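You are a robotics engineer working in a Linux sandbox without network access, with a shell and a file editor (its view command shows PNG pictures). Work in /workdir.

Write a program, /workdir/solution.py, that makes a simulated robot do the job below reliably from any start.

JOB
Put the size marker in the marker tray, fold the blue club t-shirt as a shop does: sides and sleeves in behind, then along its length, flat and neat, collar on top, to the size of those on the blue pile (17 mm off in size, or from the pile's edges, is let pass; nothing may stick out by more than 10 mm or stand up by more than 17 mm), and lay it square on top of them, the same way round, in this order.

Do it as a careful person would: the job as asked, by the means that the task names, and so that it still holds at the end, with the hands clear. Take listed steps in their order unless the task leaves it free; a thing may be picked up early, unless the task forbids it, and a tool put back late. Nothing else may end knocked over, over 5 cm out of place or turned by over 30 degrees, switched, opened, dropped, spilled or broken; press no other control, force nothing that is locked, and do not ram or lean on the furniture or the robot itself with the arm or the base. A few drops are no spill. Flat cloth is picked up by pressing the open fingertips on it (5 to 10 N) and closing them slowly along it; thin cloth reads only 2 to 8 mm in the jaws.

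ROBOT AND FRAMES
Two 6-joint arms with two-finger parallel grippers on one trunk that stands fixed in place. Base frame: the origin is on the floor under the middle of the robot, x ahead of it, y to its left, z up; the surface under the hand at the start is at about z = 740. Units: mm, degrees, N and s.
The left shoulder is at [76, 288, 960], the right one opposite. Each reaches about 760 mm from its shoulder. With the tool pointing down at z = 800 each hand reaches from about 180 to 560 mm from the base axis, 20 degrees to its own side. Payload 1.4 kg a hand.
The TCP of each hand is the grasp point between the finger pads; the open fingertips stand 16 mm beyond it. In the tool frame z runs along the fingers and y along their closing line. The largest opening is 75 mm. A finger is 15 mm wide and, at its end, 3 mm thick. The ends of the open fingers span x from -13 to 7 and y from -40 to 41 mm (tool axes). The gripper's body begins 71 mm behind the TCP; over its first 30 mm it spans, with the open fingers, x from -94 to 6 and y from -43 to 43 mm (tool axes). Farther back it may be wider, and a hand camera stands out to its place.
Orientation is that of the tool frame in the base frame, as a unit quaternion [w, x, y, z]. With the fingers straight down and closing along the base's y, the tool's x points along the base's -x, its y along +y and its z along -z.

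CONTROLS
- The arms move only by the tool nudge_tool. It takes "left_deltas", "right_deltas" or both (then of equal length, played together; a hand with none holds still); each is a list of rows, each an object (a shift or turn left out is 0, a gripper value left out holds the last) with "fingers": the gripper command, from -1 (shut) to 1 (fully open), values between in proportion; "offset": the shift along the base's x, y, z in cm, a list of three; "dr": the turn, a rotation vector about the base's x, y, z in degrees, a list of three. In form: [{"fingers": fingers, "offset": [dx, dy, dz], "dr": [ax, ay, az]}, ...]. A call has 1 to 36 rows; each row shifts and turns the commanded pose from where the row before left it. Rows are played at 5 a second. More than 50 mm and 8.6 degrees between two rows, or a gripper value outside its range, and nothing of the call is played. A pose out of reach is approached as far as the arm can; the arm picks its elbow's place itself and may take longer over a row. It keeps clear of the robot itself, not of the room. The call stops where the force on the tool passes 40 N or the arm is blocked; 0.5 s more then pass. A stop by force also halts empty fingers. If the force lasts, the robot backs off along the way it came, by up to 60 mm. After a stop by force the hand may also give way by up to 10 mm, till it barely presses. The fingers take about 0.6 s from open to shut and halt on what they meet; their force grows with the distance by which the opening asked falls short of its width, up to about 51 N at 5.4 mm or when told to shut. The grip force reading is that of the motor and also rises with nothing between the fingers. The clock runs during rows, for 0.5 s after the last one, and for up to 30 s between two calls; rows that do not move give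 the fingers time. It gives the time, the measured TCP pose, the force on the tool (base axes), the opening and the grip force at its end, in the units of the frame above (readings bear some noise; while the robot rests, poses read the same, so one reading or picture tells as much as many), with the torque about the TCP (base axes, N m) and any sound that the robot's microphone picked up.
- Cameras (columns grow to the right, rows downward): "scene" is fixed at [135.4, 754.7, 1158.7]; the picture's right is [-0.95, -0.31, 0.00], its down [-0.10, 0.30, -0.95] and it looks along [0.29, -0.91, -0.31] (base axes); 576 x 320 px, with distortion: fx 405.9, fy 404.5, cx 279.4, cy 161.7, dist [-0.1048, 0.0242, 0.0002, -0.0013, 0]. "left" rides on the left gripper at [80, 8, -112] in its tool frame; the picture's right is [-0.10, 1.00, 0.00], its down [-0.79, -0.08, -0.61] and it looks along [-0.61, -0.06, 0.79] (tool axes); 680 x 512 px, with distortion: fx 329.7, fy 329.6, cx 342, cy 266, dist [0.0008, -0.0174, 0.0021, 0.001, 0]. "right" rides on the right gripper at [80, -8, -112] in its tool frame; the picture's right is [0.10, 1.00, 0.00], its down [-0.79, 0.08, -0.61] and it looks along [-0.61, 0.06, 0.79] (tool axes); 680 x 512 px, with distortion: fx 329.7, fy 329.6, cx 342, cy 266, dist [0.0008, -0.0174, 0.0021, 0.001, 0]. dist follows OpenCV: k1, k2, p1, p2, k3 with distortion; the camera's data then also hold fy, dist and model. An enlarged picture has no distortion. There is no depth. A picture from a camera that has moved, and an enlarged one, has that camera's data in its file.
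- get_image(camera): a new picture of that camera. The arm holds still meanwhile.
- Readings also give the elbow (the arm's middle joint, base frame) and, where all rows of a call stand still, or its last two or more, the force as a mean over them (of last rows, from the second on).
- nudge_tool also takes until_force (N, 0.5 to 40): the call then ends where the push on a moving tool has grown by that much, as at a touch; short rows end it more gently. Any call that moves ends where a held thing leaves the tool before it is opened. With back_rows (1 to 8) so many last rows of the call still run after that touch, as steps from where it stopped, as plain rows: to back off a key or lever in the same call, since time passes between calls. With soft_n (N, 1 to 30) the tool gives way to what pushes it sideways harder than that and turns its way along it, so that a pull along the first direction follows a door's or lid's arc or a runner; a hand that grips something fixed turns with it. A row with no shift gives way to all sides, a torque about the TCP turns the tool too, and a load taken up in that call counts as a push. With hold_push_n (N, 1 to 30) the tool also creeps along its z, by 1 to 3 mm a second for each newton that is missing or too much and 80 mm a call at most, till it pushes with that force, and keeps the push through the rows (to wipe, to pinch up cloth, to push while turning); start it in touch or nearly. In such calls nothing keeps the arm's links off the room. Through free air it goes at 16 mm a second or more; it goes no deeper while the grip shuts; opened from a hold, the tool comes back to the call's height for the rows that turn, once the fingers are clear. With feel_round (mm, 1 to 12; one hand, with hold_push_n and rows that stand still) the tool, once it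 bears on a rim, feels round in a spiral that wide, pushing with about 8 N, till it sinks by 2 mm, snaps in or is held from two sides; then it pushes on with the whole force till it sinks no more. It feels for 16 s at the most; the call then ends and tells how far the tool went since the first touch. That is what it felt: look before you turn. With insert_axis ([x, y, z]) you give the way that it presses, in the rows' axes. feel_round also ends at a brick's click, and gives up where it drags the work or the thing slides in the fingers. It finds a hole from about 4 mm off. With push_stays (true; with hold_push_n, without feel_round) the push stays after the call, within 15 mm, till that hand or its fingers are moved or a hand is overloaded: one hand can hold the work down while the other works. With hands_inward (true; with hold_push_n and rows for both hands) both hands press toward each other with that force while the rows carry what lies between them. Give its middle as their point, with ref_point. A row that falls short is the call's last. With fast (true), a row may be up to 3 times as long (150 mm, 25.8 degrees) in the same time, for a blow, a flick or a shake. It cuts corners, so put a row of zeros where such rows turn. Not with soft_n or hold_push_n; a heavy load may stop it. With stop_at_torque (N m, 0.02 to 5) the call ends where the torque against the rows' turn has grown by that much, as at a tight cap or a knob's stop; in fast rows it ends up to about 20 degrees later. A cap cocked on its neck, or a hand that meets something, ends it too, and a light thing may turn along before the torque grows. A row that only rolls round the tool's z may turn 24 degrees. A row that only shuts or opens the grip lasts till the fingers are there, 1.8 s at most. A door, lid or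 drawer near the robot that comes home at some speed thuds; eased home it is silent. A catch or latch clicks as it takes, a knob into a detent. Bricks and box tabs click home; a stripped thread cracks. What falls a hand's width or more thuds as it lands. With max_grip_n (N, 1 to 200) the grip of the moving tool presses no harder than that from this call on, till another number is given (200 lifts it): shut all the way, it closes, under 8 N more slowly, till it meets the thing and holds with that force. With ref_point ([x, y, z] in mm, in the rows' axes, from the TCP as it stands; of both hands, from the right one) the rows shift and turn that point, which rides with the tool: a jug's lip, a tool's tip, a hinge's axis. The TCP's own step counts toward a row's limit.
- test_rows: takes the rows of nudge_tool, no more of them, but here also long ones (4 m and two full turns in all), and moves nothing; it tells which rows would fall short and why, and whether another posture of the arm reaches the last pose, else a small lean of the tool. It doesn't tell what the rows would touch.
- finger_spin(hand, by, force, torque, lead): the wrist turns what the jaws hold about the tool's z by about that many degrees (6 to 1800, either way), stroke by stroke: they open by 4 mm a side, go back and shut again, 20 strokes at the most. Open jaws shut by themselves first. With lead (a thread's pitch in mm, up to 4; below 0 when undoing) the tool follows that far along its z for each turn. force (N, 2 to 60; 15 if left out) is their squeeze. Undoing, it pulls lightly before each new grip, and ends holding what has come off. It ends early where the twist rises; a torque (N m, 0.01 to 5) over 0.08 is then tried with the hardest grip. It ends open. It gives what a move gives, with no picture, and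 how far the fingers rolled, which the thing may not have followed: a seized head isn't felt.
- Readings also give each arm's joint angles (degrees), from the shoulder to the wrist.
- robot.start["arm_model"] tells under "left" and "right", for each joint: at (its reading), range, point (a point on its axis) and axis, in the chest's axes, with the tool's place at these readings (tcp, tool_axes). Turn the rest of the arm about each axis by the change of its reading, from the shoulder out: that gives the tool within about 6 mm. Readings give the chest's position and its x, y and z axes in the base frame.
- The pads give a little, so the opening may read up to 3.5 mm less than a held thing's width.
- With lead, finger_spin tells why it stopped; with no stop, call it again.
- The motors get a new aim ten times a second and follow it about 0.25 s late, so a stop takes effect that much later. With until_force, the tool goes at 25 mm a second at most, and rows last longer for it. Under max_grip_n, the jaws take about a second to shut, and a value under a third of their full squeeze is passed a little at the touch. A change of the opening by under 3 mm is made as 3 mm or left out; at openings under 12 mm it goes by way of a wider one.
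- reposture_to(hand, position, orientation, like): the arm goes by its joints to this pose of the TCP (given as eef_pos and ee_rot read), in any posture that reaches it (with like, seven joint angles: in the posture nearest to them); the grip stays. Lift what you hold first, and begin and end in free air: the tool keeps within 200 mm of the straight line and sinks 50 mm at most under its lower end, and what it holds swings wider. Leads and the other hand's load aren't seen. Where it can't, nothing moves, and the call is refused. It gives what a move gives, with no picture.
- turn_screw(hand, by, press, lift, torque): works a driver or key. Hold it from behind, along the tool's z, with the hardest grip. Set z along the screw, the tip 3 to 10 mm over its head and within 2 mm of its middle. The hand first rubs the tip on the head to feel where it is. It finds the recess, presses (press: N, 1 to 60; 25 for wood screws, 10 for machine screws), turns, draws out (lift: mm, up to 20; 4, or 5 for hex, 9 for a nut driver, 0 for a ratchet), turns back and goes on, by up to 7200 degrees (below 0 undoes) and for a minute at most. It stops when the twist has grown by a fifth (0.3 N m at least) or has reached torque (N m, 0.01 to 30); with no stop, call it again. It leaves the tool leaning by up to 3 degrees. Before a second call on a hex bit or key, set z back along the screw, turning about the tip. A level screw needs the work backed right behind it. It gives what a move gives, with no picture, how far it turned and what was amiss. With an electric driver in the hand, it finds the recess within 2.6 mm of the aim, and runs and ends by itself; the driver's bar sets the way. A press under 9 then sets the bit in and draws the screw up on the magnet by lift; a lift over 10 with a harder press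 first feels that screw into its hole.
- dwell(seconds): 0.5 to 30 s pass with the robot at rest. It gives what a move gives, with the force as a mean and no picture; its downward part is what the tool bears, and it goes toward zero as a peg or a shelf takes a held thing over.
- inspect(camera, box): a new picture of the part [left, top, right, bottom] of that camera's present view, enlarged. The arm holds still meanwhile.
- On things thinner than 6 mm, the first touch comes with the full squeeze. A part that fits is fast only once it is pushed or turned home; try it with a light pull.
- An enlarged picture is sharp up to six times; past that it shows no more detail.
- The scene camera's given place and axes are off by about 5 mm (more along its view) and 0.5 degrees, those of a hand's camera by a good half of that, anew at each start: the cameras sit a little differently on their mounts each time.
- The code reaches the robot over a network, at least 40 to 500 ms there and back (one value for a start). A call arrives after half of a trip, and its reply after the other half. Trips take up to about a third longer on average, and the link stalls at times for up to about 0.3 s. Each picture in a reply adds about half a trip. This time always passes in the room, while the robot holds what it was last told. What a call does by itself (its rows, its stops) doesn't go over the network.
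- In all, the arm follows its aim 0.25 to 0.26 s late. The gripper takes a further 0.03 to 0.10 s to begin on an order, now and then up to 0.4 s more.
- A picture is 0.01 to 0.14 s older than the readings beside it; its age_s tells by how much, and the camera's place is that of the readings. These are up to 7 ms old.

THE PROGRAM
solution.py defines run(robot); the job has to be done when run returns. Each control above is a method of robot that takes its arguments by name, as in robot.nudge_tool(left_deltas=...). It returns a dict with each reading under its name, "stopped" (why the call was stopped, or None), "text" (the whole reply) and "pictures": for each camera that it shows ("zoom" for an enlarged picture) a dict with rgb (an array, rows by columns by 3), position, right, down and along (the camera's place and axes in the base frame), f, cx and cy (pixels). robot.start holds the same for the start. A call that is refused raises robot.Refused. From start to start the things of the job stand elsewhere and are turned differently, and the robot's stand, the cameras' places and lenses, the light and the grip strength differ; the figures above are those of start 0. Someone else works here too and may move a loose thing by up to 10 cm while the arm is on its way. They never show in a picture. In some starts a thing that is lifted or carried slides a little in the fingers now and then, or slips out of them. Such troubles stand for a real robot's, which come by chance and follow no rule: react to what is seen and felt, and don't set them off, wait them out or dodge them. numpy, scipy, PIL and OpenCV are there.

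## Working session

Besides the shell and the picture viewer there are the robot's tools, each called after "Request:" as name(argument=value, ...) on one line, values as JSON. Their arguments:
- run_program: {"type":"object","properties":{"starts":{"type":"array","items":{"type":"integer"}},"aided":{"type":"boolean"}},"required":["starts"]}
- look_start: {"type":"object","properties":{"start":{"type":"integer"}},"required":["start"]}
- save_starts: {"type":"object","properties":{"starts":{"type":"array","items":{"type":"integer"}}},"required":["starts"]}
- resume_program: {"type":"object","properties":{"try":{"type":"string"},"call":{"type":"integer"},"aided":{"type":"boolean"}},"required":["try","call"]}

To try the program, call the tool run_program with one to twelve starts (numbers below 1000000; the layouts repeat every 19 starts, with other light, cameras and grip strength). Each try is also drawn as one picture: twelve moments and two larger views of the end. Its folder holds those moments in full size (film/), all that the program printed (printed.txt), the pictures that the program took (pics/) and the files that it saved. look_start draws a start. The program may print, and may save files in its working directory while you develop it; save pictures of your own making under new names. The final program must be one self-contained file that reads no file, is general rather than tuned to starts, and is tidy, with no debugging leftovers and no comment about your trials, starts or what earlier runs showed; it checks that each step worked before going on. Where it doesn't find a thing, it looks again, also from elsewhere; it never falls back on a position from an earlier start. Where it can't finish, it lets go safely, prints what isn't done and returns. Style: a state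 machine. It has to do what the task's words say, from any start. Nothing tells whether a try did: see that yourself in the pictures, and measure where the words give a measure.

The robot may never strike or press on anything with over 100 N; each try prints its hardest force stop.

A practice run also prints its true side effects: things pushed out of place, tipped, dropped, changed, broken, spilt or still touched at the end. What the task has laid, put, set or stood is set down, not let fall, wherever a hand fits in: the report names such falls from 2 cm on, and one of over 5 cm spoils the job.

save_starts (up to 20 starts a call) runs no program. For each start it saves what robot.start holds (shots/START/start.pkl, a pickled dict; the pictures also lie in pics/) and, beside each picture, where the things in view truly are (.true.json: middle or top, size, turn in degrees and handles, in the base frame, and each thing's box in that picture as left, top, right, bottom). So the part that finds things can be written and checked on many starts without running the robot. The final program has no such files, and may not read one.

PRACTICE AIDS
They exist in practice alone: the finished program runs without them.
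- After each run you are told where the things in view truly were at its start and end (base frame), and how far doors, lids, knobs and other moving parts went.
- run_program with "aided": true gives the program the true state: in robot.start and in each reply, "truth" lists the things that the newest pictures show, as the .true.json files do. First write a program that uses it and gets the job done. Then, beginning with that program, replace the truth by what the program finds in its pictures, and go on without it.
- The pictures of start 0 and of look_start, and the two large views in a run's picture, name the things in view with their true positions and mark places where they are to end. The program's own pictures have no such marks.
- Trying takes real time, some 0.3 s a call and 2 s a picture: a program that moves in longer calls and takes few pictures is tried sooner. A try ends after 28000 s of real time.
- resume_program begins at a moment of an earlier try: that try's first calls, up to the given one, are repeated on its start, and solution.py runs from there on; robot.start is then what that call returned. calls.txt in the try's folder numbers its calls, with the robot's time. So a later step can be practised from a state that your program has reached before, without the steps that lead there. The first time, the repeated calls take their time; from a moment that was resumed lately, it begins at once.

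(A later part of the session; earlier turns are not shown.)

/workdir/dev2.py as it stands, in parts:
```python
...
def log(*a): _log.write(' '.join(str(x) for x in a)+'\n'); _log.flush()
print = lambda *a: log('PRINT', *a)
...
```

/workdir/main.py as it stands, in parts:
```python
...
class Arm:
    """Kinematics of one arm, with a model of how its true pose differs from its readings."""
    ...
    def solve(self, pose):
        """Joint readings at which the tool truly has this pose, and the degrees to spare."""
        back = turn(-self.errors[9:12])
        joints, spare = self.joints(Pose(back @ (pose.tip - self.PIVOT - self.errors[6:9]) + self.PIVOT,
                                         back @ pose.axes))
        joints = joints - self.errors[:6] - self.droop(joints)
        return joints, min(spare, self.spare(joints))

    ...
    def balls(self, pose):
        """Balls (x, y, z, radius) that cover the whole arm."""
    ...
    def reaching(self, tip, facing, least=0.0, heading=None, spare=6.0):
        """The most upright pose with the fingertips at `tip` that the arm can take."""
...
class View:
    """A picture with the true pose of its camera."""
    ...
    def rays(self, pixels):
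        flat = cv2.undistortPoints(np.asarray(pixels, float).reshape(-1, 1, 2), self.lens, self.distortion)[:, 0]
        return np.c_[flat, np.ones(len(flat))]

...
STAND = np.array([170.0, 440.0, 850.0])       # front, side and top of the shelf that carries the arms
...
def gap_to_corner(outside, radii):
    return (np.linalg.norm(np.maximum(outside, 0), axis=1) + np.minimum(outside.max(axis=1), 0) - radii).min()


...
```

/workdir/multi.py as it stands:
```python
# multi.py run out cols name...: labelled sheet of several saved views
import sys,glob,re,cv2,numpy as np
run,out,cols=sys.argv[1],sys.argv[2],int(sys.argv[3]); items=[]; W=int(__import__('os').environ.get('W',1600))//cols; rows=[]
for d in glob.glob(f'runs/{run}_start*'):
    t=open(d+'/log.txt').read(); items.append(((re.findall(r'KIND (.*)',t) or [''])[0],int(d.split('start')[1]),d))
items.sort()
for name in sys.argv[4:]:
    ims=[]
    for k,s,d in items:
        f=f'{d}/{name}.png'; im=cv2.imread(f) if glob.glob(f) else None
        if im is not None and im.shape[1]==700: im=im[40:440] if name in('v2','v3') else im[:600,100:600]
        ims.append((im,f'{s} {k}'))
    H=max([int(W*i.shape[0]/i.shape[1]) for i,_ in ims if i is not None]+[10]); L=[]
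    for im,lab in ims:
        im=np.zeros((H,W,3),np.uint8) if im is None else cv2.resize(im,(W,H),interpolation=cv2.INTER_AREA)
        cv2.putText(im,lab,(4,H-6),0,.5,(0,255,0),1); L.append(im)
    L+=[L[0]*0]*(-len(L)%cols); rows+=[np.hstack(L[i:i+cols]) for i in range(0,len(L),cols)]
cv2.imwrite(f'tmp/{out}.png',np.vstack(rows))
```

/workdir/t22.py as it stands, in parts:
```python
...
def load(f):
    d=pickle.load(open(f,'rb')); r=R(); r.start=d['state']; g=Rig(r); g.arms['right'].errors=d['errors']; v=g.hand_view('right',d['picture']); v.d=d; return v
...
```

```bash
cd /workdir && for s in 5 8 14; do echo == $s; grep -v "^[0-9]" runs/032_start$s/log.txt | grep -v "lowered\|hover" | cut -c1-250; grep "make_room/drag\|STOP\|return_pile" runs/032_start$s/log.txt | cut -c1-200; done; python3 multi.py 032 a 4 v4 v6 s6
```

```text
== 5
KIND 
SURVEY [413.2 162.3  -2. ] [ 117.2  813.2 -461.7  494.3] misfit [0.8 0.8 1.  0.5 0.5 0.7 0.6 1.2 1.2 0.8 0.9 0.9] [ 0.3  0.6 -0.1  2.9 -2.9 -3.7  8.8  2.7  2.5 -0.1 -1.3  0.1 -4.   1.   1.2  0.1 -0.3 -0. ] [-0.2  1.1  0.9  3.  -0.7 -0.1 -0.8 -2.7  5.
  off [-10.3  -5.7  -0.6]
SEEK pile [ 287.7 -303.1    3.4] [ 2.9 -1.7  1. ] wall 159
HOOK seek n.py", line 1231, in piles
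    if J.robot.piles: log('PILES', tag, *[I(np.r_[J.pile.local(J.mine(o['centre'])), o['yaw']+90+J.dyaw-J.pile.yaw]) for o in J.robot.piles], 'from home', I(np.array(J.robot.piles[0]['centre'][:2])-J.robot.first['folded club t-shirt']['centre'][:2]))
                                                  ^^^^^^^^^^^^
AttributeError: 'NoneType' object has no attribute 'local'

SEEK tray [ 492.3 -284.     0. ] [ 2.3 -2.4  0.6] wall 176
SEEK size marker [ 243.7 -304.2    4.   802. ] [ 4.  -1.3  1.6] wall 156
SEEK tray [ 493.3 -283.     0. ] [ 3.3 -1.4  0.6] wall 177
FOUND 1 [413.9 162.3  -1.9] [] off [0.7 0.  0. ]
TIPS m0 own [-226, 167, -226, -166, 120, -252, 120, 252] neck [208, 0] top 749.0
FOUND 2 [450.9  88.5  89.2] [] off [0.9 1.6 4.2]
TIPS m0 own [-224, 167, -223, -165, 118, -249, 122, 254] neck [209, 3] top 748.0
PINCH ([186, 91], [188, 85], 3.3) ([-213, 89], [-214, 85], 3.3)
FOUND 3 [376.   87.1  89.6] [91.3 82.5] off [-0.  -2.5  0.4]
TIPS m1 own [-219, 37, -221, -167, 124, -249, 110, -58] neck [208, 4] top 768.0
PINCH ([187, -76], [189, -76], 3.3) ([-213, -91], [-215, -89], 3.3)
FOUND 4 [383.7  86.5  90.6] [ 88.5  92.1 -89.1  76.6] off [-2.3 -0.5  1. ]
TIPS m2 own [-218, 42, -222, -17, 122, 52, 112, -60] neck [205, 5] top 765.0
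SEEK pile [ 288.7 -303.4    3.5] [ 2.9 -2.1  1.1] wall 156
PILES seen [-2, 2, -1] [6, 9, 0] [0, 1, -2] from home [-1, 0]
PRINT make_room: the pile isn't in sight
PRINT make_room: the pile isn't in sight
PRINT make_room: the pile isn't in sight
PRINT make_room: the pile isn't in sight
PRINT Giving up at the step make_room
PRINT Not done: fold the shirt; lay it on the pile
128 [make_room/drag/press] t=249.8 rt=19  | r [276, -111, 800] F[-1, -9, 18] w58.8
129 [make_room/drag/press] t=251.6 rt=9  | r [276, -74, 799] F[0, -10, 19] w58.8
130 [make_room/drag] t=252.8 rt=7  | r [294, -40, 826] F[1, -1, -2] w59.9
== 8
KIND 
SURVEY [ 426.4 -118.     7.9] [ 164.4  872.4 -708.   246. ] misfit [0.6 1.2 1.7 0.5 1.  0.8 0.7 1.1 0.7 0.7 0.5 0.8] [ 0.1  0.7  0.4  2.4 -1.7  0.  10.3  0.9  2.8  0.3 -1.2  0.  -1.  -0.1  2.6 -0.2  0.   0. ] [-0.   0.5 -0.3 -0.4 -0.8 -1.8 -2.3 -0.9 
  off [-4.8 -5.1 -0.4]
SEEK pile [ 315.2 -558.5    1.5] [-0.9  4.8  1.9] wall 149
HOOK seek n.py", line 1231, in piles
    if J.robot.piles: log('PILES', tag, *[I(np.r_[J.pile.local(J.mine(o['centre'])), o['yaw']+90+J.dyaw-J.pile.yaw]) for o in J.robot.piles], 'from home', I(np.array(J.robot.piles[0]['centre'][:2])-J.robot.first['folded club t-shirt']['centre'][:2]))
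                                                  ^^^^^^^^^^^^
AttributeError: 'NoneType' object has no attribute 'local'

SEEK tray [ 549.1 -528.8    0. ] [1.8 2.1 0.4] wall 175
SEEK size marker [ 274.5 -560.7    0.   802. ] [3.4 1.4 0.4] wall 143
SEEK tray [ 549.1 -529.8    0. ] [1.8 1.1 0.4] wall 174
FOUND 1 [ 426.9 -118.5    7.9] [] off [ 0.6 -0.5 -0. ]
TIPS m0 own [-226, 167, -226, -166, 120, -252, 120, 253] neck [208, 0] top 749.0
FOUND 2 [451.8 -72.5  88.4] [] off [ 1.8 -8.5  3.4]
TIPS m0 own [-220, 167, -220, -166, 120, -247, 124, 254] neck [212, 4] top 749.0
PINCH ([187, 92], [186, 87], 3.4) ([-210, 88], [-211, 83], 3.1)
FOUND 3 [374.5 -70.8  88.2] [91.2 81.3] off [-1.5 -0.4 -0.2]
TIPS m1 own [-216, 12, -219, -170, 126, -250, 125, -69] neck [210, 3] top 760.0
PINCH ([187, -76], [187, -78], 3.2) ([-210, -93], [-214, -97], 3.4)
FOUND 4 [367.8 -69.8  88.9] [ 90.4  81.7 -87.   91.3] off [-16.7   1.3   0.8]
TIPS m2 own [-217, 5, -225, -46, 107, 44, 123, -78] neck [208, 0] top 763.0
     ! the left forearm leant on something, up to 40 N
     ! hardest press of base, trunk or arm so far: 37 N
PRINT make_room: a move was stopped: stopped in row 21 (left hand): the arm was blocked (forearm on something outside); the commanded pose is now the measured one
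     ! the left forearm leant on something, up to 7 N
     ! hardest press of base, trunk or arm so far: 37 N
     ! hardest press of base, trunk or arm so far: 37 N
     ! the left forearm leant on something, up to 16 N
     ! hardest press of base, trunk or arm so far: 37 N
     ! hardest press of base, trunk or arm so far: 37 N
SEEK pile [ 316.4 -557.2    1.7] [0.3 6.2 2.1] wall 147
PILES seen [1, -5, -2] [9, 0, -1] [1, -8, -4] from home [0, 3]
     ! hardest press of base, trunk or arm so far: 37 N
     ! hardest press of base, trunk or arm so far: 37 N
     ! hardest press of base, trunk or arm so far: 37 N
     ! hardest press of base, trunk or arm so far: 37 N
     ! hardest press of base, trunk or arm so far: 37 N
     ! hardest press of base, trunk or arm so far: 37 N
     ! hardest press of base, trunk or arm so far: 37 N
SEEK pile [ 313.1 -368.3   -0.2] [0.6 1.1 0.2] wall 336
PILES seen [-4, -2, -2] [4, 0, -1] [-4, -9, -3] from home [-5, 197]
     ! hardest press of base, trunk or arm so far: 37 N
     ! hardest press of base, trunk or arm so far: 37 N
     ! hardest press of base, trunk or arm so far: 37 N
     ! hardest press of base, trunk or arm so far: 37 N
     ! hardest press of base, trunk or arm so far: 37 N
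     ! hardest press of base, trunk or arm so far: 37 N
     ! hardest press of base, trunk or arm so far: 37 N
SEEK pile [ 312.1 -357.2   -1.2] [0.6 0.2 0.2] wall 347
PILES seen [-2, 1, -1] [4, 2, 0] [-3, -7, -2] from home [-6, 209]
     ! hardest press of base, trunk or arm so far: 37 N
FOUND 5 [471.6 -85.4   0.4] [ 92.6  78.4 -85.2  94.2] off [ 1.6 -1.3 -5.6]
TIPS m2 own [-220, -8, -225, -61, 103, 45, 122, -78] neck [206, 0] top 762.0
     ! hardest press of base, trunk or arm so far: 37 N
     ! hardest press of base, trunk or arm so far: 37 N
     ! hardest press of base, trunk or arm so far: 37 N
     ! hardest press of base, trunk or arm so far: 37 N
     ! hardest press of base, trunk or arm so far: 37 N
     ! hardest press of base, trunk or arm so far: 37 N
     ! hardest press of base, trunk or arm so far: 37 N
     ! hardest press of base, trunk or arm so far: 37 N
     ! hardest press of base, trunk or arm so far: 37 N
PINCH ([-26, 42], [-18, 24], 6.5) ([-20, -61], [-18, -62], 5.9)
     ! hardest press of base, trunk or arm so far: 37 N
TIPS hang own [-33, 11, -46, -27, -1, 35, -38, -19] neck [60, -6] top 1062.0 mid 946.0 corners [71, -19, -10, 83, -87, -14, 0, -81]
     ! hardest press of base, trunk or arm so far: 37 N
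TIPS hang own [-19, 21, -18, -21, 13, 44, -30, -5] neck [60, -7] top 1068.0 mid 953.0 corners [75, -17, 1, 82, -75, -17, 55, -72]
     ! right hand out of reach, approached as far as the arm can: row 3 (row 3: joint 4, 6 at its end (1 is at the shoulder); short by 11.0 mm and 3.0 degrees)
     ! hardest press of base, trunk or arm so far: 37 N
TIPS hang own [-25, 12, -21, -26, 7, 33, -33, -16] neck [62, -9] top 1046.0 mid 928.0 corners [77, -19, -3, 81, -75, -20, 58, -73]
     ! hardest press of base, trunk or arm so far: 37 N
     ! hardest press of base, trunk or arm so far: 37 N
     ! hardest press of base, trunk or arm so far: 37 N
TIPS laid own [53, 30, 27, -25, 25, 57, 41, -11] neck [109, -1] top 845.0 mid 819.0 corners [103, -79, 98, 103, -112, 83, -112, -84]
     ! hardest press of base, trunk or arm so far: 37 N
     ! hardest press of base, trunk or arm so far: 37 N
     ! hardest press of base, trunk or arm so far: 37 N
     ! hardest press of base, trunk or arm so far: 37 N
     ! hardest press of base, trunk or arm so far: 37 N
     ! hardest press of base, trunk or arm so far: 37 N
     ! hardest press of base, trunk or arm so far: 37 N
     ! hardest press of base, trunk or arm so far: 37 N
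     ! hardest press of base, trunk or arm so far: 37 N
TIPS end own [53, 27, 28, -27, 25, 55, 41, -13] neck [112, -4] top 845.0 mid 819.0 corners [105, -82, 99, 101, -111, 81, -112, -86]
PILES end [-2, 9, -1] [6, 12, 0] [2, 12, -1] from home [-2, 18]
PRINT Done.
118 [make_room/park/travel] t=259.8 rt=3 STOP stopped in row 21 (left hand): the arm was blocked (forearm on somethi | l [239, 284, 936] F[-2, -3, 0] w74.5
128 [make_room/drag/press] t=286.9 rt=15  | r [316, -377, 797] F[2, -11, 21] w58.7
129 [make_room/drag] t=288.4 rt=3  | r [319, -347, 827] F[-2, -1, -1] w59.9
137 [make_room/drag/press] t=303.1 rt=5  | r [316, -363, 796] F[1, -10, 22] w58.7
138 [make_room/drag] t=304.6 rt=2  | r [317, -338, 826] F[-1, 0, -2] w59.9
154 [lay_on_pile/pinch/press] t=346.0 rt=16 STOP stopped in row 10 (right hand): the held thing left the tool; the comm | r [454, -148, 744] F[0, -1, 7] w8.6
166 [return_pile/park/travel] t=375.2 rt=8  | l [214, 302, 943] F[-1, -1, -1] w75.1
167 [return_pile/travel] t=378.3 rt=5  | r [310, -229, 881] F[-2, -1, 0] w75.1
168 [return_pile] t=380.0 rt=3  | r [313, -229, 777] F[1, 0, 1] w75.1
169 [return_pile] t=381.4 rt=3  | r [317, -226, 749] F[1, -1, 1] w75.1
170 [return_pile] t=389.5 rt=77  | r [315, -431, 749] F[-1, 2, 1] w75.1
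171 [return_pile] t=390.9 rt=11  | r [313, -446, 747] F[0, 3, 4] w75.1
172 [return_pile] t=393.4 rt=7  | r [319, -438, 881] F[-1, -1, -1] w75.1
== 14
KIND 
SURVEY [531.2  44.7   9.4] [ 227.2  933.2 -565.3  394.7] misfit [0.8 1.1 0.8 0.7 0.9 0.5 1.3 0.5 0.6 1.3 1.1 0.6] [ 0.3  0.3 -0.   1.6 -2.7 -1.9 19.5  0.9  2.2  0.1 -1.2  0.1  7.4 -0.6 -4.3  0.1 -0.   0. ] [ -0.1   0.6   0.5  -3.9  -0.8  -0.7 -11.5  
  off [ 7.  -7.1 -0.5]
SEEK pile [ 393.5 -398.4   -5.4] [-2.9  0.6  1.1] wall 167
HOOK seek n.py", line 1231, in piles
    if J.robot.piles: log('PILES', tag, *[I(np.r_[J.pile.local(J.mine(o['centre'])), o['yaw']+90+J.dyaw-J.pile.yaw]) for o in J.robot.piles], 'from home', I(np.array(J.robot.piles[0]['centre'][:2])-J.robot.first['folded club t-shirt']['centre'][:2]))
                                                  ^^^^^^^^^^^^
AttributeError: 'NoneType' object has no attribute 'local'

SEEK tray [ 609.5 -384.2    0. ] [ 0.9 -1.5  0.5] wall 179
SEEK size marker [ 352.2 -394.3   -8.   802. ] [ 0.8 -0.7 -1.5] wall 169
SEEK tray [ 610.5 -382.2    0. ] [1.9 0.5 0.5] wall 181
FOUND 1 [529.6  43.8   9.4] [] off [-1.7 -0.9  0. ]
TIPS m0 own [-224, 167, -223, -166, 122, -252, 123, 253] neck [211, 1] top 748.0
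FOUND 2 [502.1  41.5  88.3] [] off [-0.2  1.5  3.3]
TIPS m0 own [-221, 165, -220, -168, 121, -249, 124, 252] neck [211, 2] top 747.0
PINCH ([185, 92], [186, 87], 3.2) ([-211, 87], [-212, 83], 3.0)
FOUND 3 [379.8  44.7  89.2] [91.1 85.5] off [ 1.6 -0.4  0.9]
TIPS m1 own [-214, 17, -218, -170, 128, -251, 129, -58] neck [212, 2] top 765.0
PINCH ([188, -73], [191, -72], 3.4) ([-209, -90], [-211, -91], 3.2)
FOUND 4 [381.8  49.7  90.3] [ 90.8  88.6 -87.8  80. ] off [-8.   5.1  1.1]
TIPS m2 own [-213, 14, -225, -25, 113, 45, 125, -66] neck [207, 0] top 765.0
SEEK pile [ 393.5 -397.8   -5.2] [-2.8  1.2  1.3] wall 166
PILES seen [3, 0, -1] [9, 0, 0] [4, -7, -2] from home [0, 7]
SEEK pile [ 388.4 -303.4   -6.9] [-2.7 -0.4  0.6] wall 260
PILES seen [-3, 5, -2] [2, 3, -1] [-3, -6, -3] from home [-6, 103]
FOUND 5 [487.   19.3   4.6] [ 89.9  88.8 -88.5  76.7] off [ 4.8 -0.7 -1.4]
TIPS m2 own [-218, 17, -229, -25, 110, 48, 117, -65] neck [203, -5] top 762.0
PINCH ([-24, 58], [-16, 43], 6.3) ([-22, -46], [-17, -44], 4.9)
TIPS hang own [-25, 17, -9, -40, 13, 36, 3, -23] neck [11, -36] top 1043.0 mid 931.0 corners [42, -89, 49, 53, -49, 75, -62, -58]
TIPS hang own [-20, 17, 5, -38, 18, 49, 10, -10] neck [15, -32] top 1058.0 mid 947.0 corners [54, 71, -26, 73, -51, -46, 51, -84]
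TIPS laid own [46, 23, 66, -28, 36, 59, 46, -9] neck [99, -19] top 842.0 mid 818.0 corners [93, 99, -114, 79, -113, -80, 100, -87]
TIPS end own [44, 21, 65, -28, 33, 58, 44, -10] neck [99, -17] top 842.0 mid 818.0 corners [91, 100, -116, 77, -114, -81, 100, -86]
PILES end [-1, 5, -2] [6, 4, -1] [-1, 5, -1] from home [-3, 13]
PRINT Done.
123 [make_room/drag/press] t=241.7 rt=8  | r [390, -314, 798] F[0, -10, 20] w58.5
124 [make_room/drag] t=242.9 rt=2  | r [398, -285, 824] F[1, 0, -1] w59.9
146 [return_pile/park/travel] t=292.8 rt=4  | l [215, 298, 942] F[0, 0, -2] w74.9
147 [return_pile/travel] t=295.5 rt=1  | r [405, -171, 879] F[-4, -1, -1] w74.7
148 [return_pile] t=296.8 rt=1  | r [398, -178, 778] F[0, 0, 1] w74.7
149 [return_pile] t=298.0 rt=1  | r [407, -174, 749] F[1, 0, 1] w74.7
150 [return_pile] t=302.9 rt=26  | r [403, -290, 747] F[2, 2, -2] w74.7
151 [return_pile] t=305.1 rt=6  | r [412, -275, 878] F[1, -1, -2] w74.7
```

View /workdir/tmp/a.png

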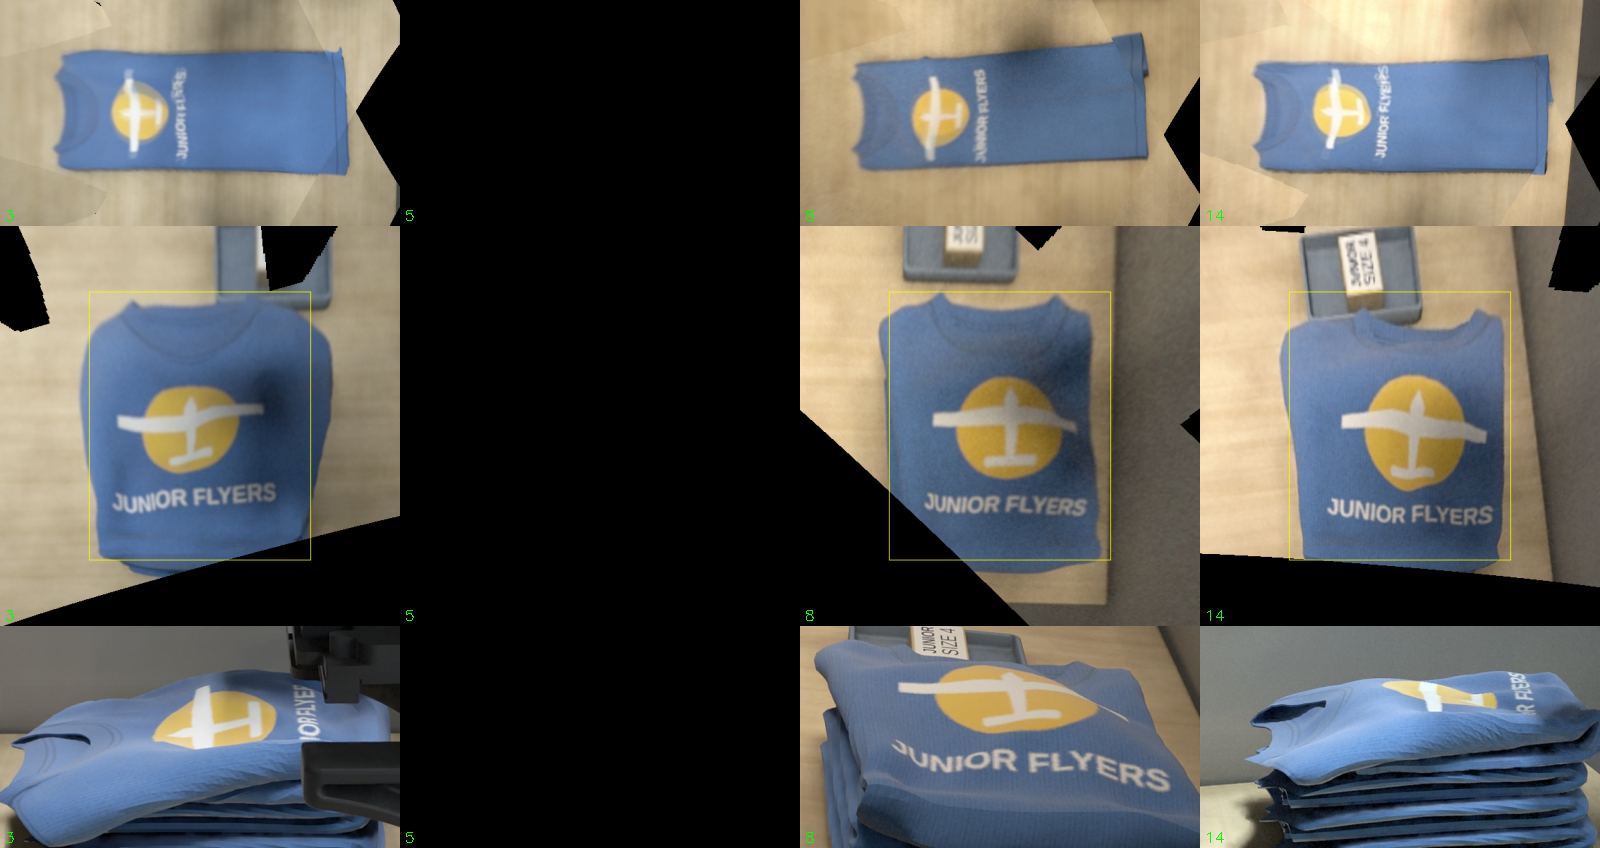

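```bash
cd /workdir
ls runs/032_start8/film | head -20; python3 - <<'EOF'
exec(open('/workdir/main.py').read())
import pickle
st=pickle.load(open('/workdir/shots/8/start.pkl','rb'))
import glob,json
from PIL import Image
ims=[]
for f in ['/workdir/shots/8/pics/000_scene.png','/workdir/shots/8/pics/000_left.png']+sorted(glob.glob('/workdir/runs/032_start8/film/*'))[8:10]:
    im=cv2.imread(f); im=cv2.resize(im,(800,int(800*im.shape[0]/im.shape[1]))); o=np.zeros((602,800,3),np.uint8); o[:im.shape[0]]=im[:602]; ims.append((255*(o/255.)**.7).astype(np.uint8))
cv2.imwrite('/workdir/tmp/a.png',np.vstack([np.hstack(ims[:2]),np.hstack(ims[2:])]))
print(st['pictures']['scene']['position'])
EOF
```

```text
00_0s.png
01_20s.png
02_46s.png
03_70s.png
04_95s.png
05_122s.png
06_170s.png
07_216s.png
08_276s.png
09_351s.png
10_370s.png
11_407s.png
[-485.  -428.  1203.5]
```

View /workdir/tmp/a.png

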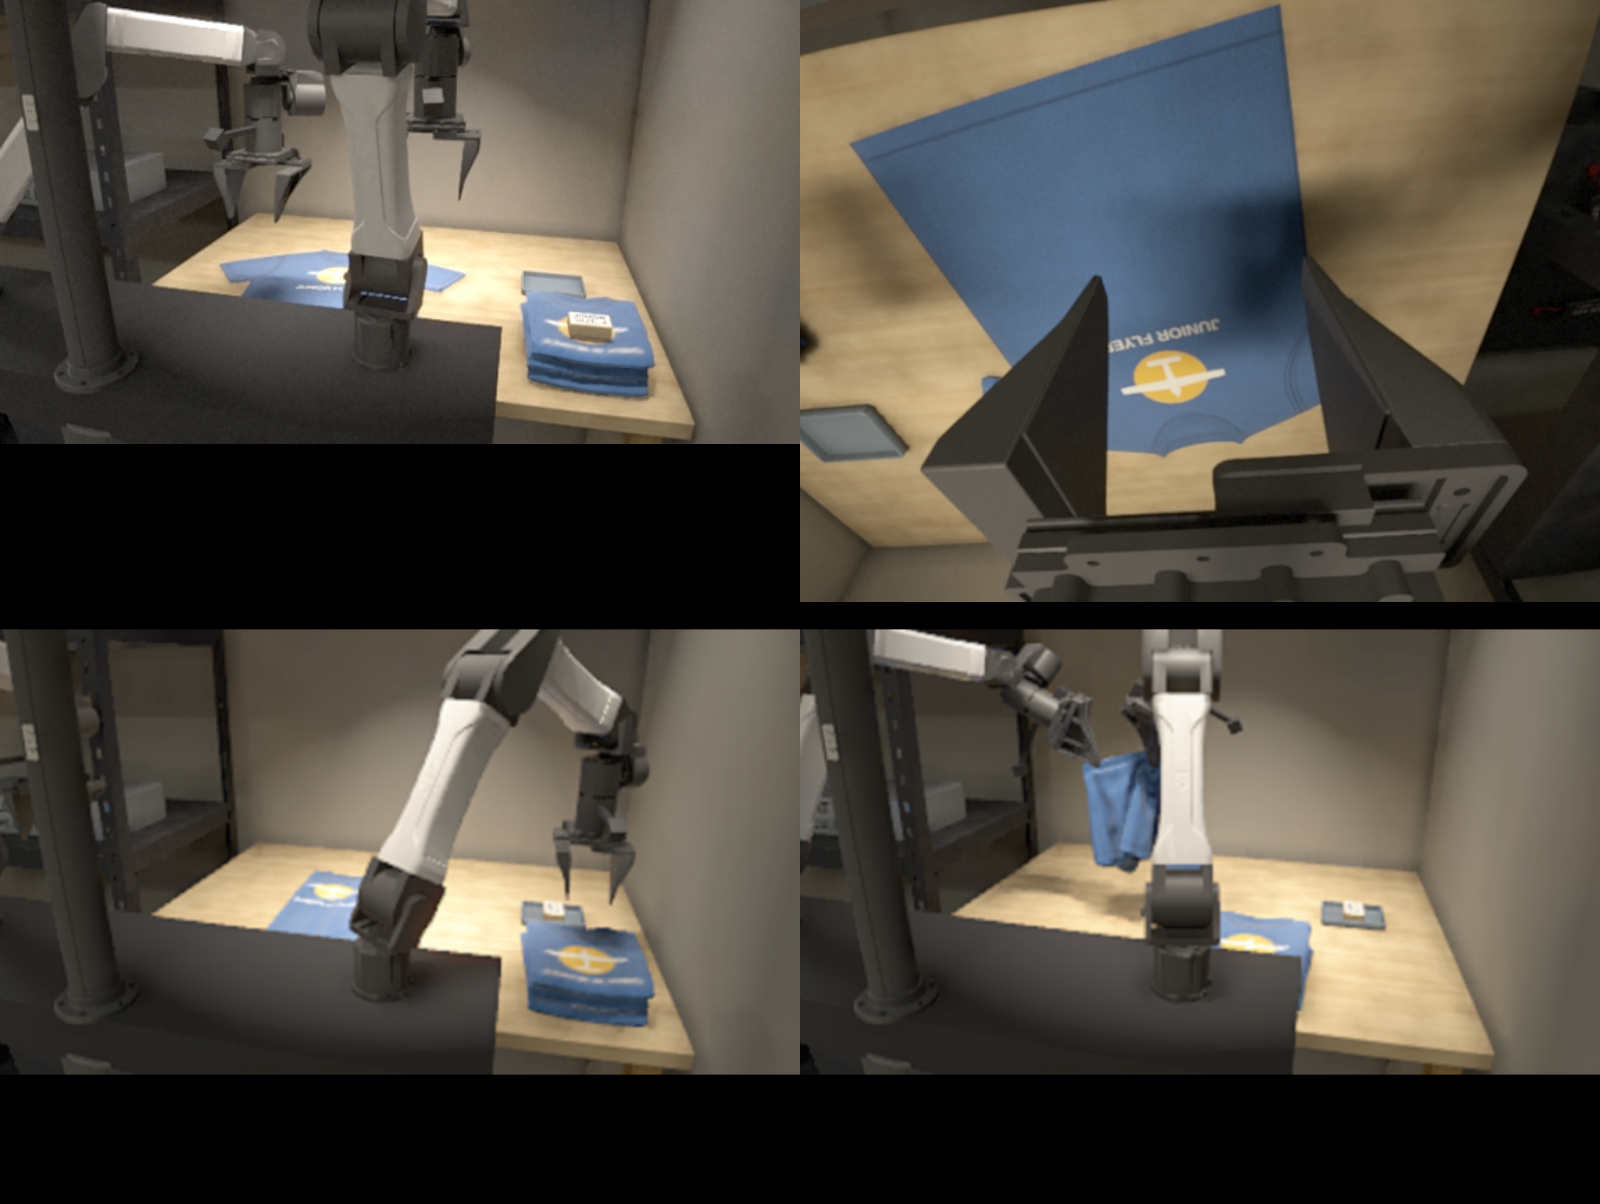

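```bash
cd /workdir && python3 - <<'EOF'
exec(open('/workdir/main.py').read())
import pickle
np.set_printoptions(precision=0,suppress=True)
st=pickle.load(open('/workdir/shots/8/start.pkl','rb')); v=View(st['pictures']['scene'])
for px in [(100,200),(128,200),(135,275),(113,275),(232,170)]:
    d=(v.rays([np.array(px)*576/800])@v.axes.T)[0]
    print(px,[v.centre+d*(y-v.centre[1])/d[1] for y in (255,270,300)])
A=Arm((60,300,960)); P=A.reaching(np.array([239,284,936.]),0); print(A.balls(P)[7:23])
for x,y,z in [(215,300,940),(190,300,940),(170,300,920),(150,300,920),(215,200,940)]:
    P=A.reaching(np.array([x,y,z*1.]),0); B=A.balls(P); print(x,y,z,A.solve(P),(B[:,0]+B[:,3]).max(),gap_to_corner((np.c_[B[:,0],abs(B[:,1]),B[:,2]]-STAND)[7:],B[7:,3]))
EOF
```

```text
(100, 200) [array([309., 255., 932.]), array([327., 270., 926.]), array([362., 300., 914.])]
(128, 200) [array([383., 255., 911.]), array([402., 270., 904.]), array([441., 300., 891.])]
(135, 275) [array([370., 255., 763.]), array([388., 270., 753.]), array([426., 300., 734.])]
(113, 275) [array([310., 255., 789.]), array([327., 270., 780.]), array([362., 300., 762.])]
(232, 170) [array([800., 255., 870.]), array([828., 270., 862.]), array([885., 300., 848.])]
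[[  31.  302. 1219.   50.]
 [  51.  301. 1276.   50.]
 [  51.  301. 1276.   38.]
 [  90.  298. 1262.   38.]
 [ 128.  295. 1248.   38.]
 [ 166.  292. 1234.   38.]
 [ 204.  290. 1220.   38.]
 [ 243.  287. 1206.   38.]
 [ 281.  284. 1192.   38.]
 [ 281.  284. 1192.   48.]
 [ 281.  284. 1118.   48.]
 [ 236.  287. 1118.   42.]
 [ 211.  289. 1118.   42.]
 [ 281.  284. 1118.   34.]
 [ 281.  284. 1083.   34.]
 [ 281.  284. 1048.   34.]]
215 300 940 (array([  0., -16.,  56.,  73.,  90.,   0.]), np.float64(14.986282741758401)) 311.0 100.07270324653611
190 300 940 (array([  0., -22.,  52.,  75.,  90.,   0.]), np.float64(12.932548914517781)) 286.0 92.18121158021175
170 300 920 (array([  0., -26.,  45.,  73.,  90.,   0.]), np.float64(15.421779596774257)) 266.0 70.00624975587844
150 300 920 (array([  0., -31.,  43.,  75.,  90.,   0.]), np.float64(12.757628547692804)) 246.0 70.0
215 200 940 (array([-27., -10.,  60.,  72.,  89., -27.]), np.float64(16.36371465326438)) 311.0 100.07270324653611
```

```bash
cd /workdir && for r in 029 026; do for d in runs/${r}_start*; do python3 - $d <<'EOF'
import sys,re
L=open(sys.argv[1]+'/log.txt').read().split('\n'); k=[l for l in L if l.startswith('KIND')][0]
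i=[j for j,l in enumerate(L) if l.startswith('strip')]
if not i: i=[j for j,l in enumerate(L) if l.startswith('found v4')]
if i:
    i=i[0]; f=[l for l in L if l.startswith('found v4')][0]; p=[l for l in L[i:] if '[pinch' in l or '[reclose' in l]; sp=[l for l in L[i:] if l.startswith('span')]; e=[l for l in L if l.startswith('end')]
    w=re.findall(r' w([\d.]+)',p[1] if len(p)>1 and 'reclose' in p[1] else p[0]) if p else ''
    print(sys.argv[1][5:],k[5:],re.findall(r'\[.*?\]',f)[1],L[i][6:48] if L[i].startswith('strip') else '',w,sp[0].split('moved')[-1] if sp else '',re.sub(r' +',' ',e[0][e[0].index('neck'):]) if e else '')
EOF
done; done
```

```text
029_start12 t50 r18 [ 90.2  93.8 -89.   80.1] [-219   20 -229  -31  111   55  105  -47]  ['3.5', '3.2']  [ 4.2 31.2] [  2.7 -46.2] neck [108 -18] top 837.0 corners [ 91 110 -100 90 -107 -73 79 -126]
029_start13 t56 r12 [ 88.4 102.3 -89.1  76.2] [-221   56 -227  -22  113   68  106  -42]  ['6.0', '6.0']  [ 5.4 39.7] [ -0.6 -50.9] neck [104 -6] top 841.0 corners [ 104 -83 79 110 -109 90 -114 -86]
029_start16 t56 r0 [ 87.4  91.2 -90.9  82. ] [-220   34 -223  -18  119   52  110  -72]  ['3.6', '6.0']  [ 8.6 28.7] [ -0.2 -64.2] neck [110 -5] top 836.0 corners [ 97 -91 83 139 -102 88 -115 -69]
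029_start17 t50 r18 [ 90.6  86.  -89.1  86.6] [-215    3 -217  -69  117   41  122  -75]  ['5.5', '5.9']  [12.8 24.7] [  3.7 -61.6] neck [107 -6] top 841.0 corners [ 100 -87 99 90 -112 86 -110 -80]
029_start18 t56 r12 [ 89.5  85.9 -88.7  97.2] [-224   19 -229  -56  111   43  112  -67]  ['8.1', '8.4']  [13.7 50.9] [  5.2 -53.8] neck [ 91 -12] top 841.0 corners [ 82 -100 83 99 -113 87 -116 -83]
029_start22 t44 r0 [ 88.2  92.4 -90.3  86.8] [-223   32 -229  -38  119   60  108  -67]  ['3.6', '5.9']  [ 9.4 30.9] [ -2.  -45.2] neck [102 -2] top 846.0 corners [ 94 95 -108 90 -107 -75 86 -88]
029_start23 t44 r12 [ 88.8  88.2 -89.1  82.5] [-219   21 -232  -45  110   44  112  -72]  ['6.0', '3.9']  [ 6.4 38.4] [  0.6 -40. ] neck [109 -17] top 843.0 corners [ 94 -104 103 88 -100 83 -111 -73]
029_start26 t56 r24 [ 88.8  92.8 -88.7  92. ] [-222   40 -229  -42  116   57  112  -63]  ['3.9', '6.2']  [ 5.7 31.6] [  1.6 -52.9] neck [97 -4] top 842.0 corners [ 93 86 -103 91 -113 -89 95 -87]
029_start3 t56 r24 [ 88.5  91.8 -90.   77.6] [-220   23 -230  -22  117   54  118  -65]  ['4.2', '6.4']  [ 9.  33.4] [  0.9 -58.9] neck [96 -4] top 841.0 corners [ 78 124 -111 87 -115 -71 93 -88]
029_start4 t44 r24 [ 89.5  87.4 -87.5  86.2] [-226   17 -234  -49  103   54  116  -69]  ['5.2', '5.2']  [ 8.7 26.7] [ -1.8 -44.9] neck [106 13] top 843.0 corners [ 106 -67 101 101 -106 86 -116 -70]
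029_start7 t44 r12 [ 88.7  92.9 -90.   81.6] [-226   40 -225  -18  121   60  107  -61]  ['6.4', '5.0']  [ 3.6 30.3] [  0.5 -45.4] neck [109 -18] top 839.0 corners [ 106 80 -103 89 -118 -77 104 -96]
029_start9 t44 r24 [ 91.4  90.1 -91.5  95.1] [-224   20 -214  -17  114   45  107  -61]  ['2.9', '4.1']  [12.8 20.1] [ -1.4 -46. ] neck [118 23] top 855.0 corners [ 96 -64 68 144 -102 80 -113 -72]
026_start0 E i58 p3 x12 [ 88.1  96.3 -90.1  78.8] [-224   47 -231  -20  113   48  109  -56]  ['4.1', '3.2'] span 59.91786057656125 47.77065008233922 neck [ 89 -24] top 841.0 corners [ 64 -132 78 84 -119 76 -117 -77]
026_start12 E i62 p5 x20 [ 86.7  96.2 -90.6  87. ] [-226   46 -226  -36  111   53  106  -58]  ['3.5', '4.1'] span 60.42110550159924 43.12625669868278 neck [81 -9] top 842.0 corners [ 73 90 -118 88 -126 -81 43 -128]
026_start15 D i58 p8 x0 [ 88.2  94.9 -88.3  79.3] [-223   37 -231  -28  114   49  107  -60]  ['6.1', '4.9']  [ 9.  21.6] [ -1.5 -28.6] neck [102 -35] top 840.0 corners [ 94 84 -108 76 -118 -76 88 -109]
026_start17 D i58 p12 x0 [ 89.6  82.2 -87.6  85.6] [-207    2 -210  -76  126   34  126  -89]  ['5.5', '3.1']  [ 8.5 10.5] [  7.  -28.7] neck [120 -20] top 840.0 corners [ 118 -98 92 108 -107 72 -118 -97]
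026_start18 D i62 p5 x0 [ 91.3  87.7 -87.   85.5] [-219    8 -230  -53  105   54  112  -62]  ['3.3', '5.3']  [ 5.2 12.4] [ -1.4 -22.3] neck [111 -1] top 844.0 corners [ 103 -88 82 123 -109 85 -106 -81]
026_start2 D i58 p3 x0 [ 88.8  99.9 -89.2  73. ] [-225   42 -218    1  105   49   94  -52]  ['3.7', '3.7']  [ 3.6 29.4] [ -0.8 -33. ] neck [120 4] top 850.0 corners [ 110 -74 56 148 -110 63 -92 -88]
026_start28 E i58 p8 x12 [ 87.4  95.8 -89.2  75.5] [-225   46 -228  -19  115   43   97  -28]  ['3.6', '4.8'] span 56.642899903904265 44.439636978084096 neck [ 89 -21] top 840.0 corners [ 78 -99 67 113 -119 92 -119 -73]
026_start3 E i50 p8 x30 [ 88.5  91.6 -90.1  83. ] [-219   29 -208  -56  117   57  113  -66]  ['4.2', '2.9'] span 75.1767616688006 51.04567662694742 neck [72 12] top 847.0 corners [ 44 -135 34 129 -133 87 -123 -68]
026_start34 E i58 p8 x30 [ 90.1  91.  -90.3  91.3] [-223   27 -208  -15  120   46  112  -63]  ['2.6', '3.3'] span 66.12368844056277 41.18772003465888 neck [ 91 -19] top 839.0 corners [ 73 151 -93 95 -135 -74 63 -101]
026_start4 D i50 p3 x0 [ 89.8  92.9 -88.3  83.5] [-223   27 -234  -40  105   58  114  -58]  ['4.6', '3.5']  [ 6.  35.3] [ 10.7 -31.6] neck [101 -26] top 840.0 corners [ 92 94 -99 80 -107 -82 83 -110]
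026_start7 E i58 p5 x20 [ 87.9  93.5 -90.5  89.8] [-227   37 -224  -26  122   59  104  -64]  ['3.9', '7.3'] span 67.99652387553775 50.48476188909232 neck [78 15] top 841.0 corners [ 67 101 -127 92 -128 -84 70 -102]
026_start9 D i50 p8 x0 [ 88.9  97.3 -89.1  77.1] [-231   46 -208   -9  101   60  106  -52]  ['7.0', '2.9']  [17.2  7.4] [  7.3 -33.4] neck [94 -1] top 844.0 corners [ 78 -89 70 123 -97 89 -113 -70]
```

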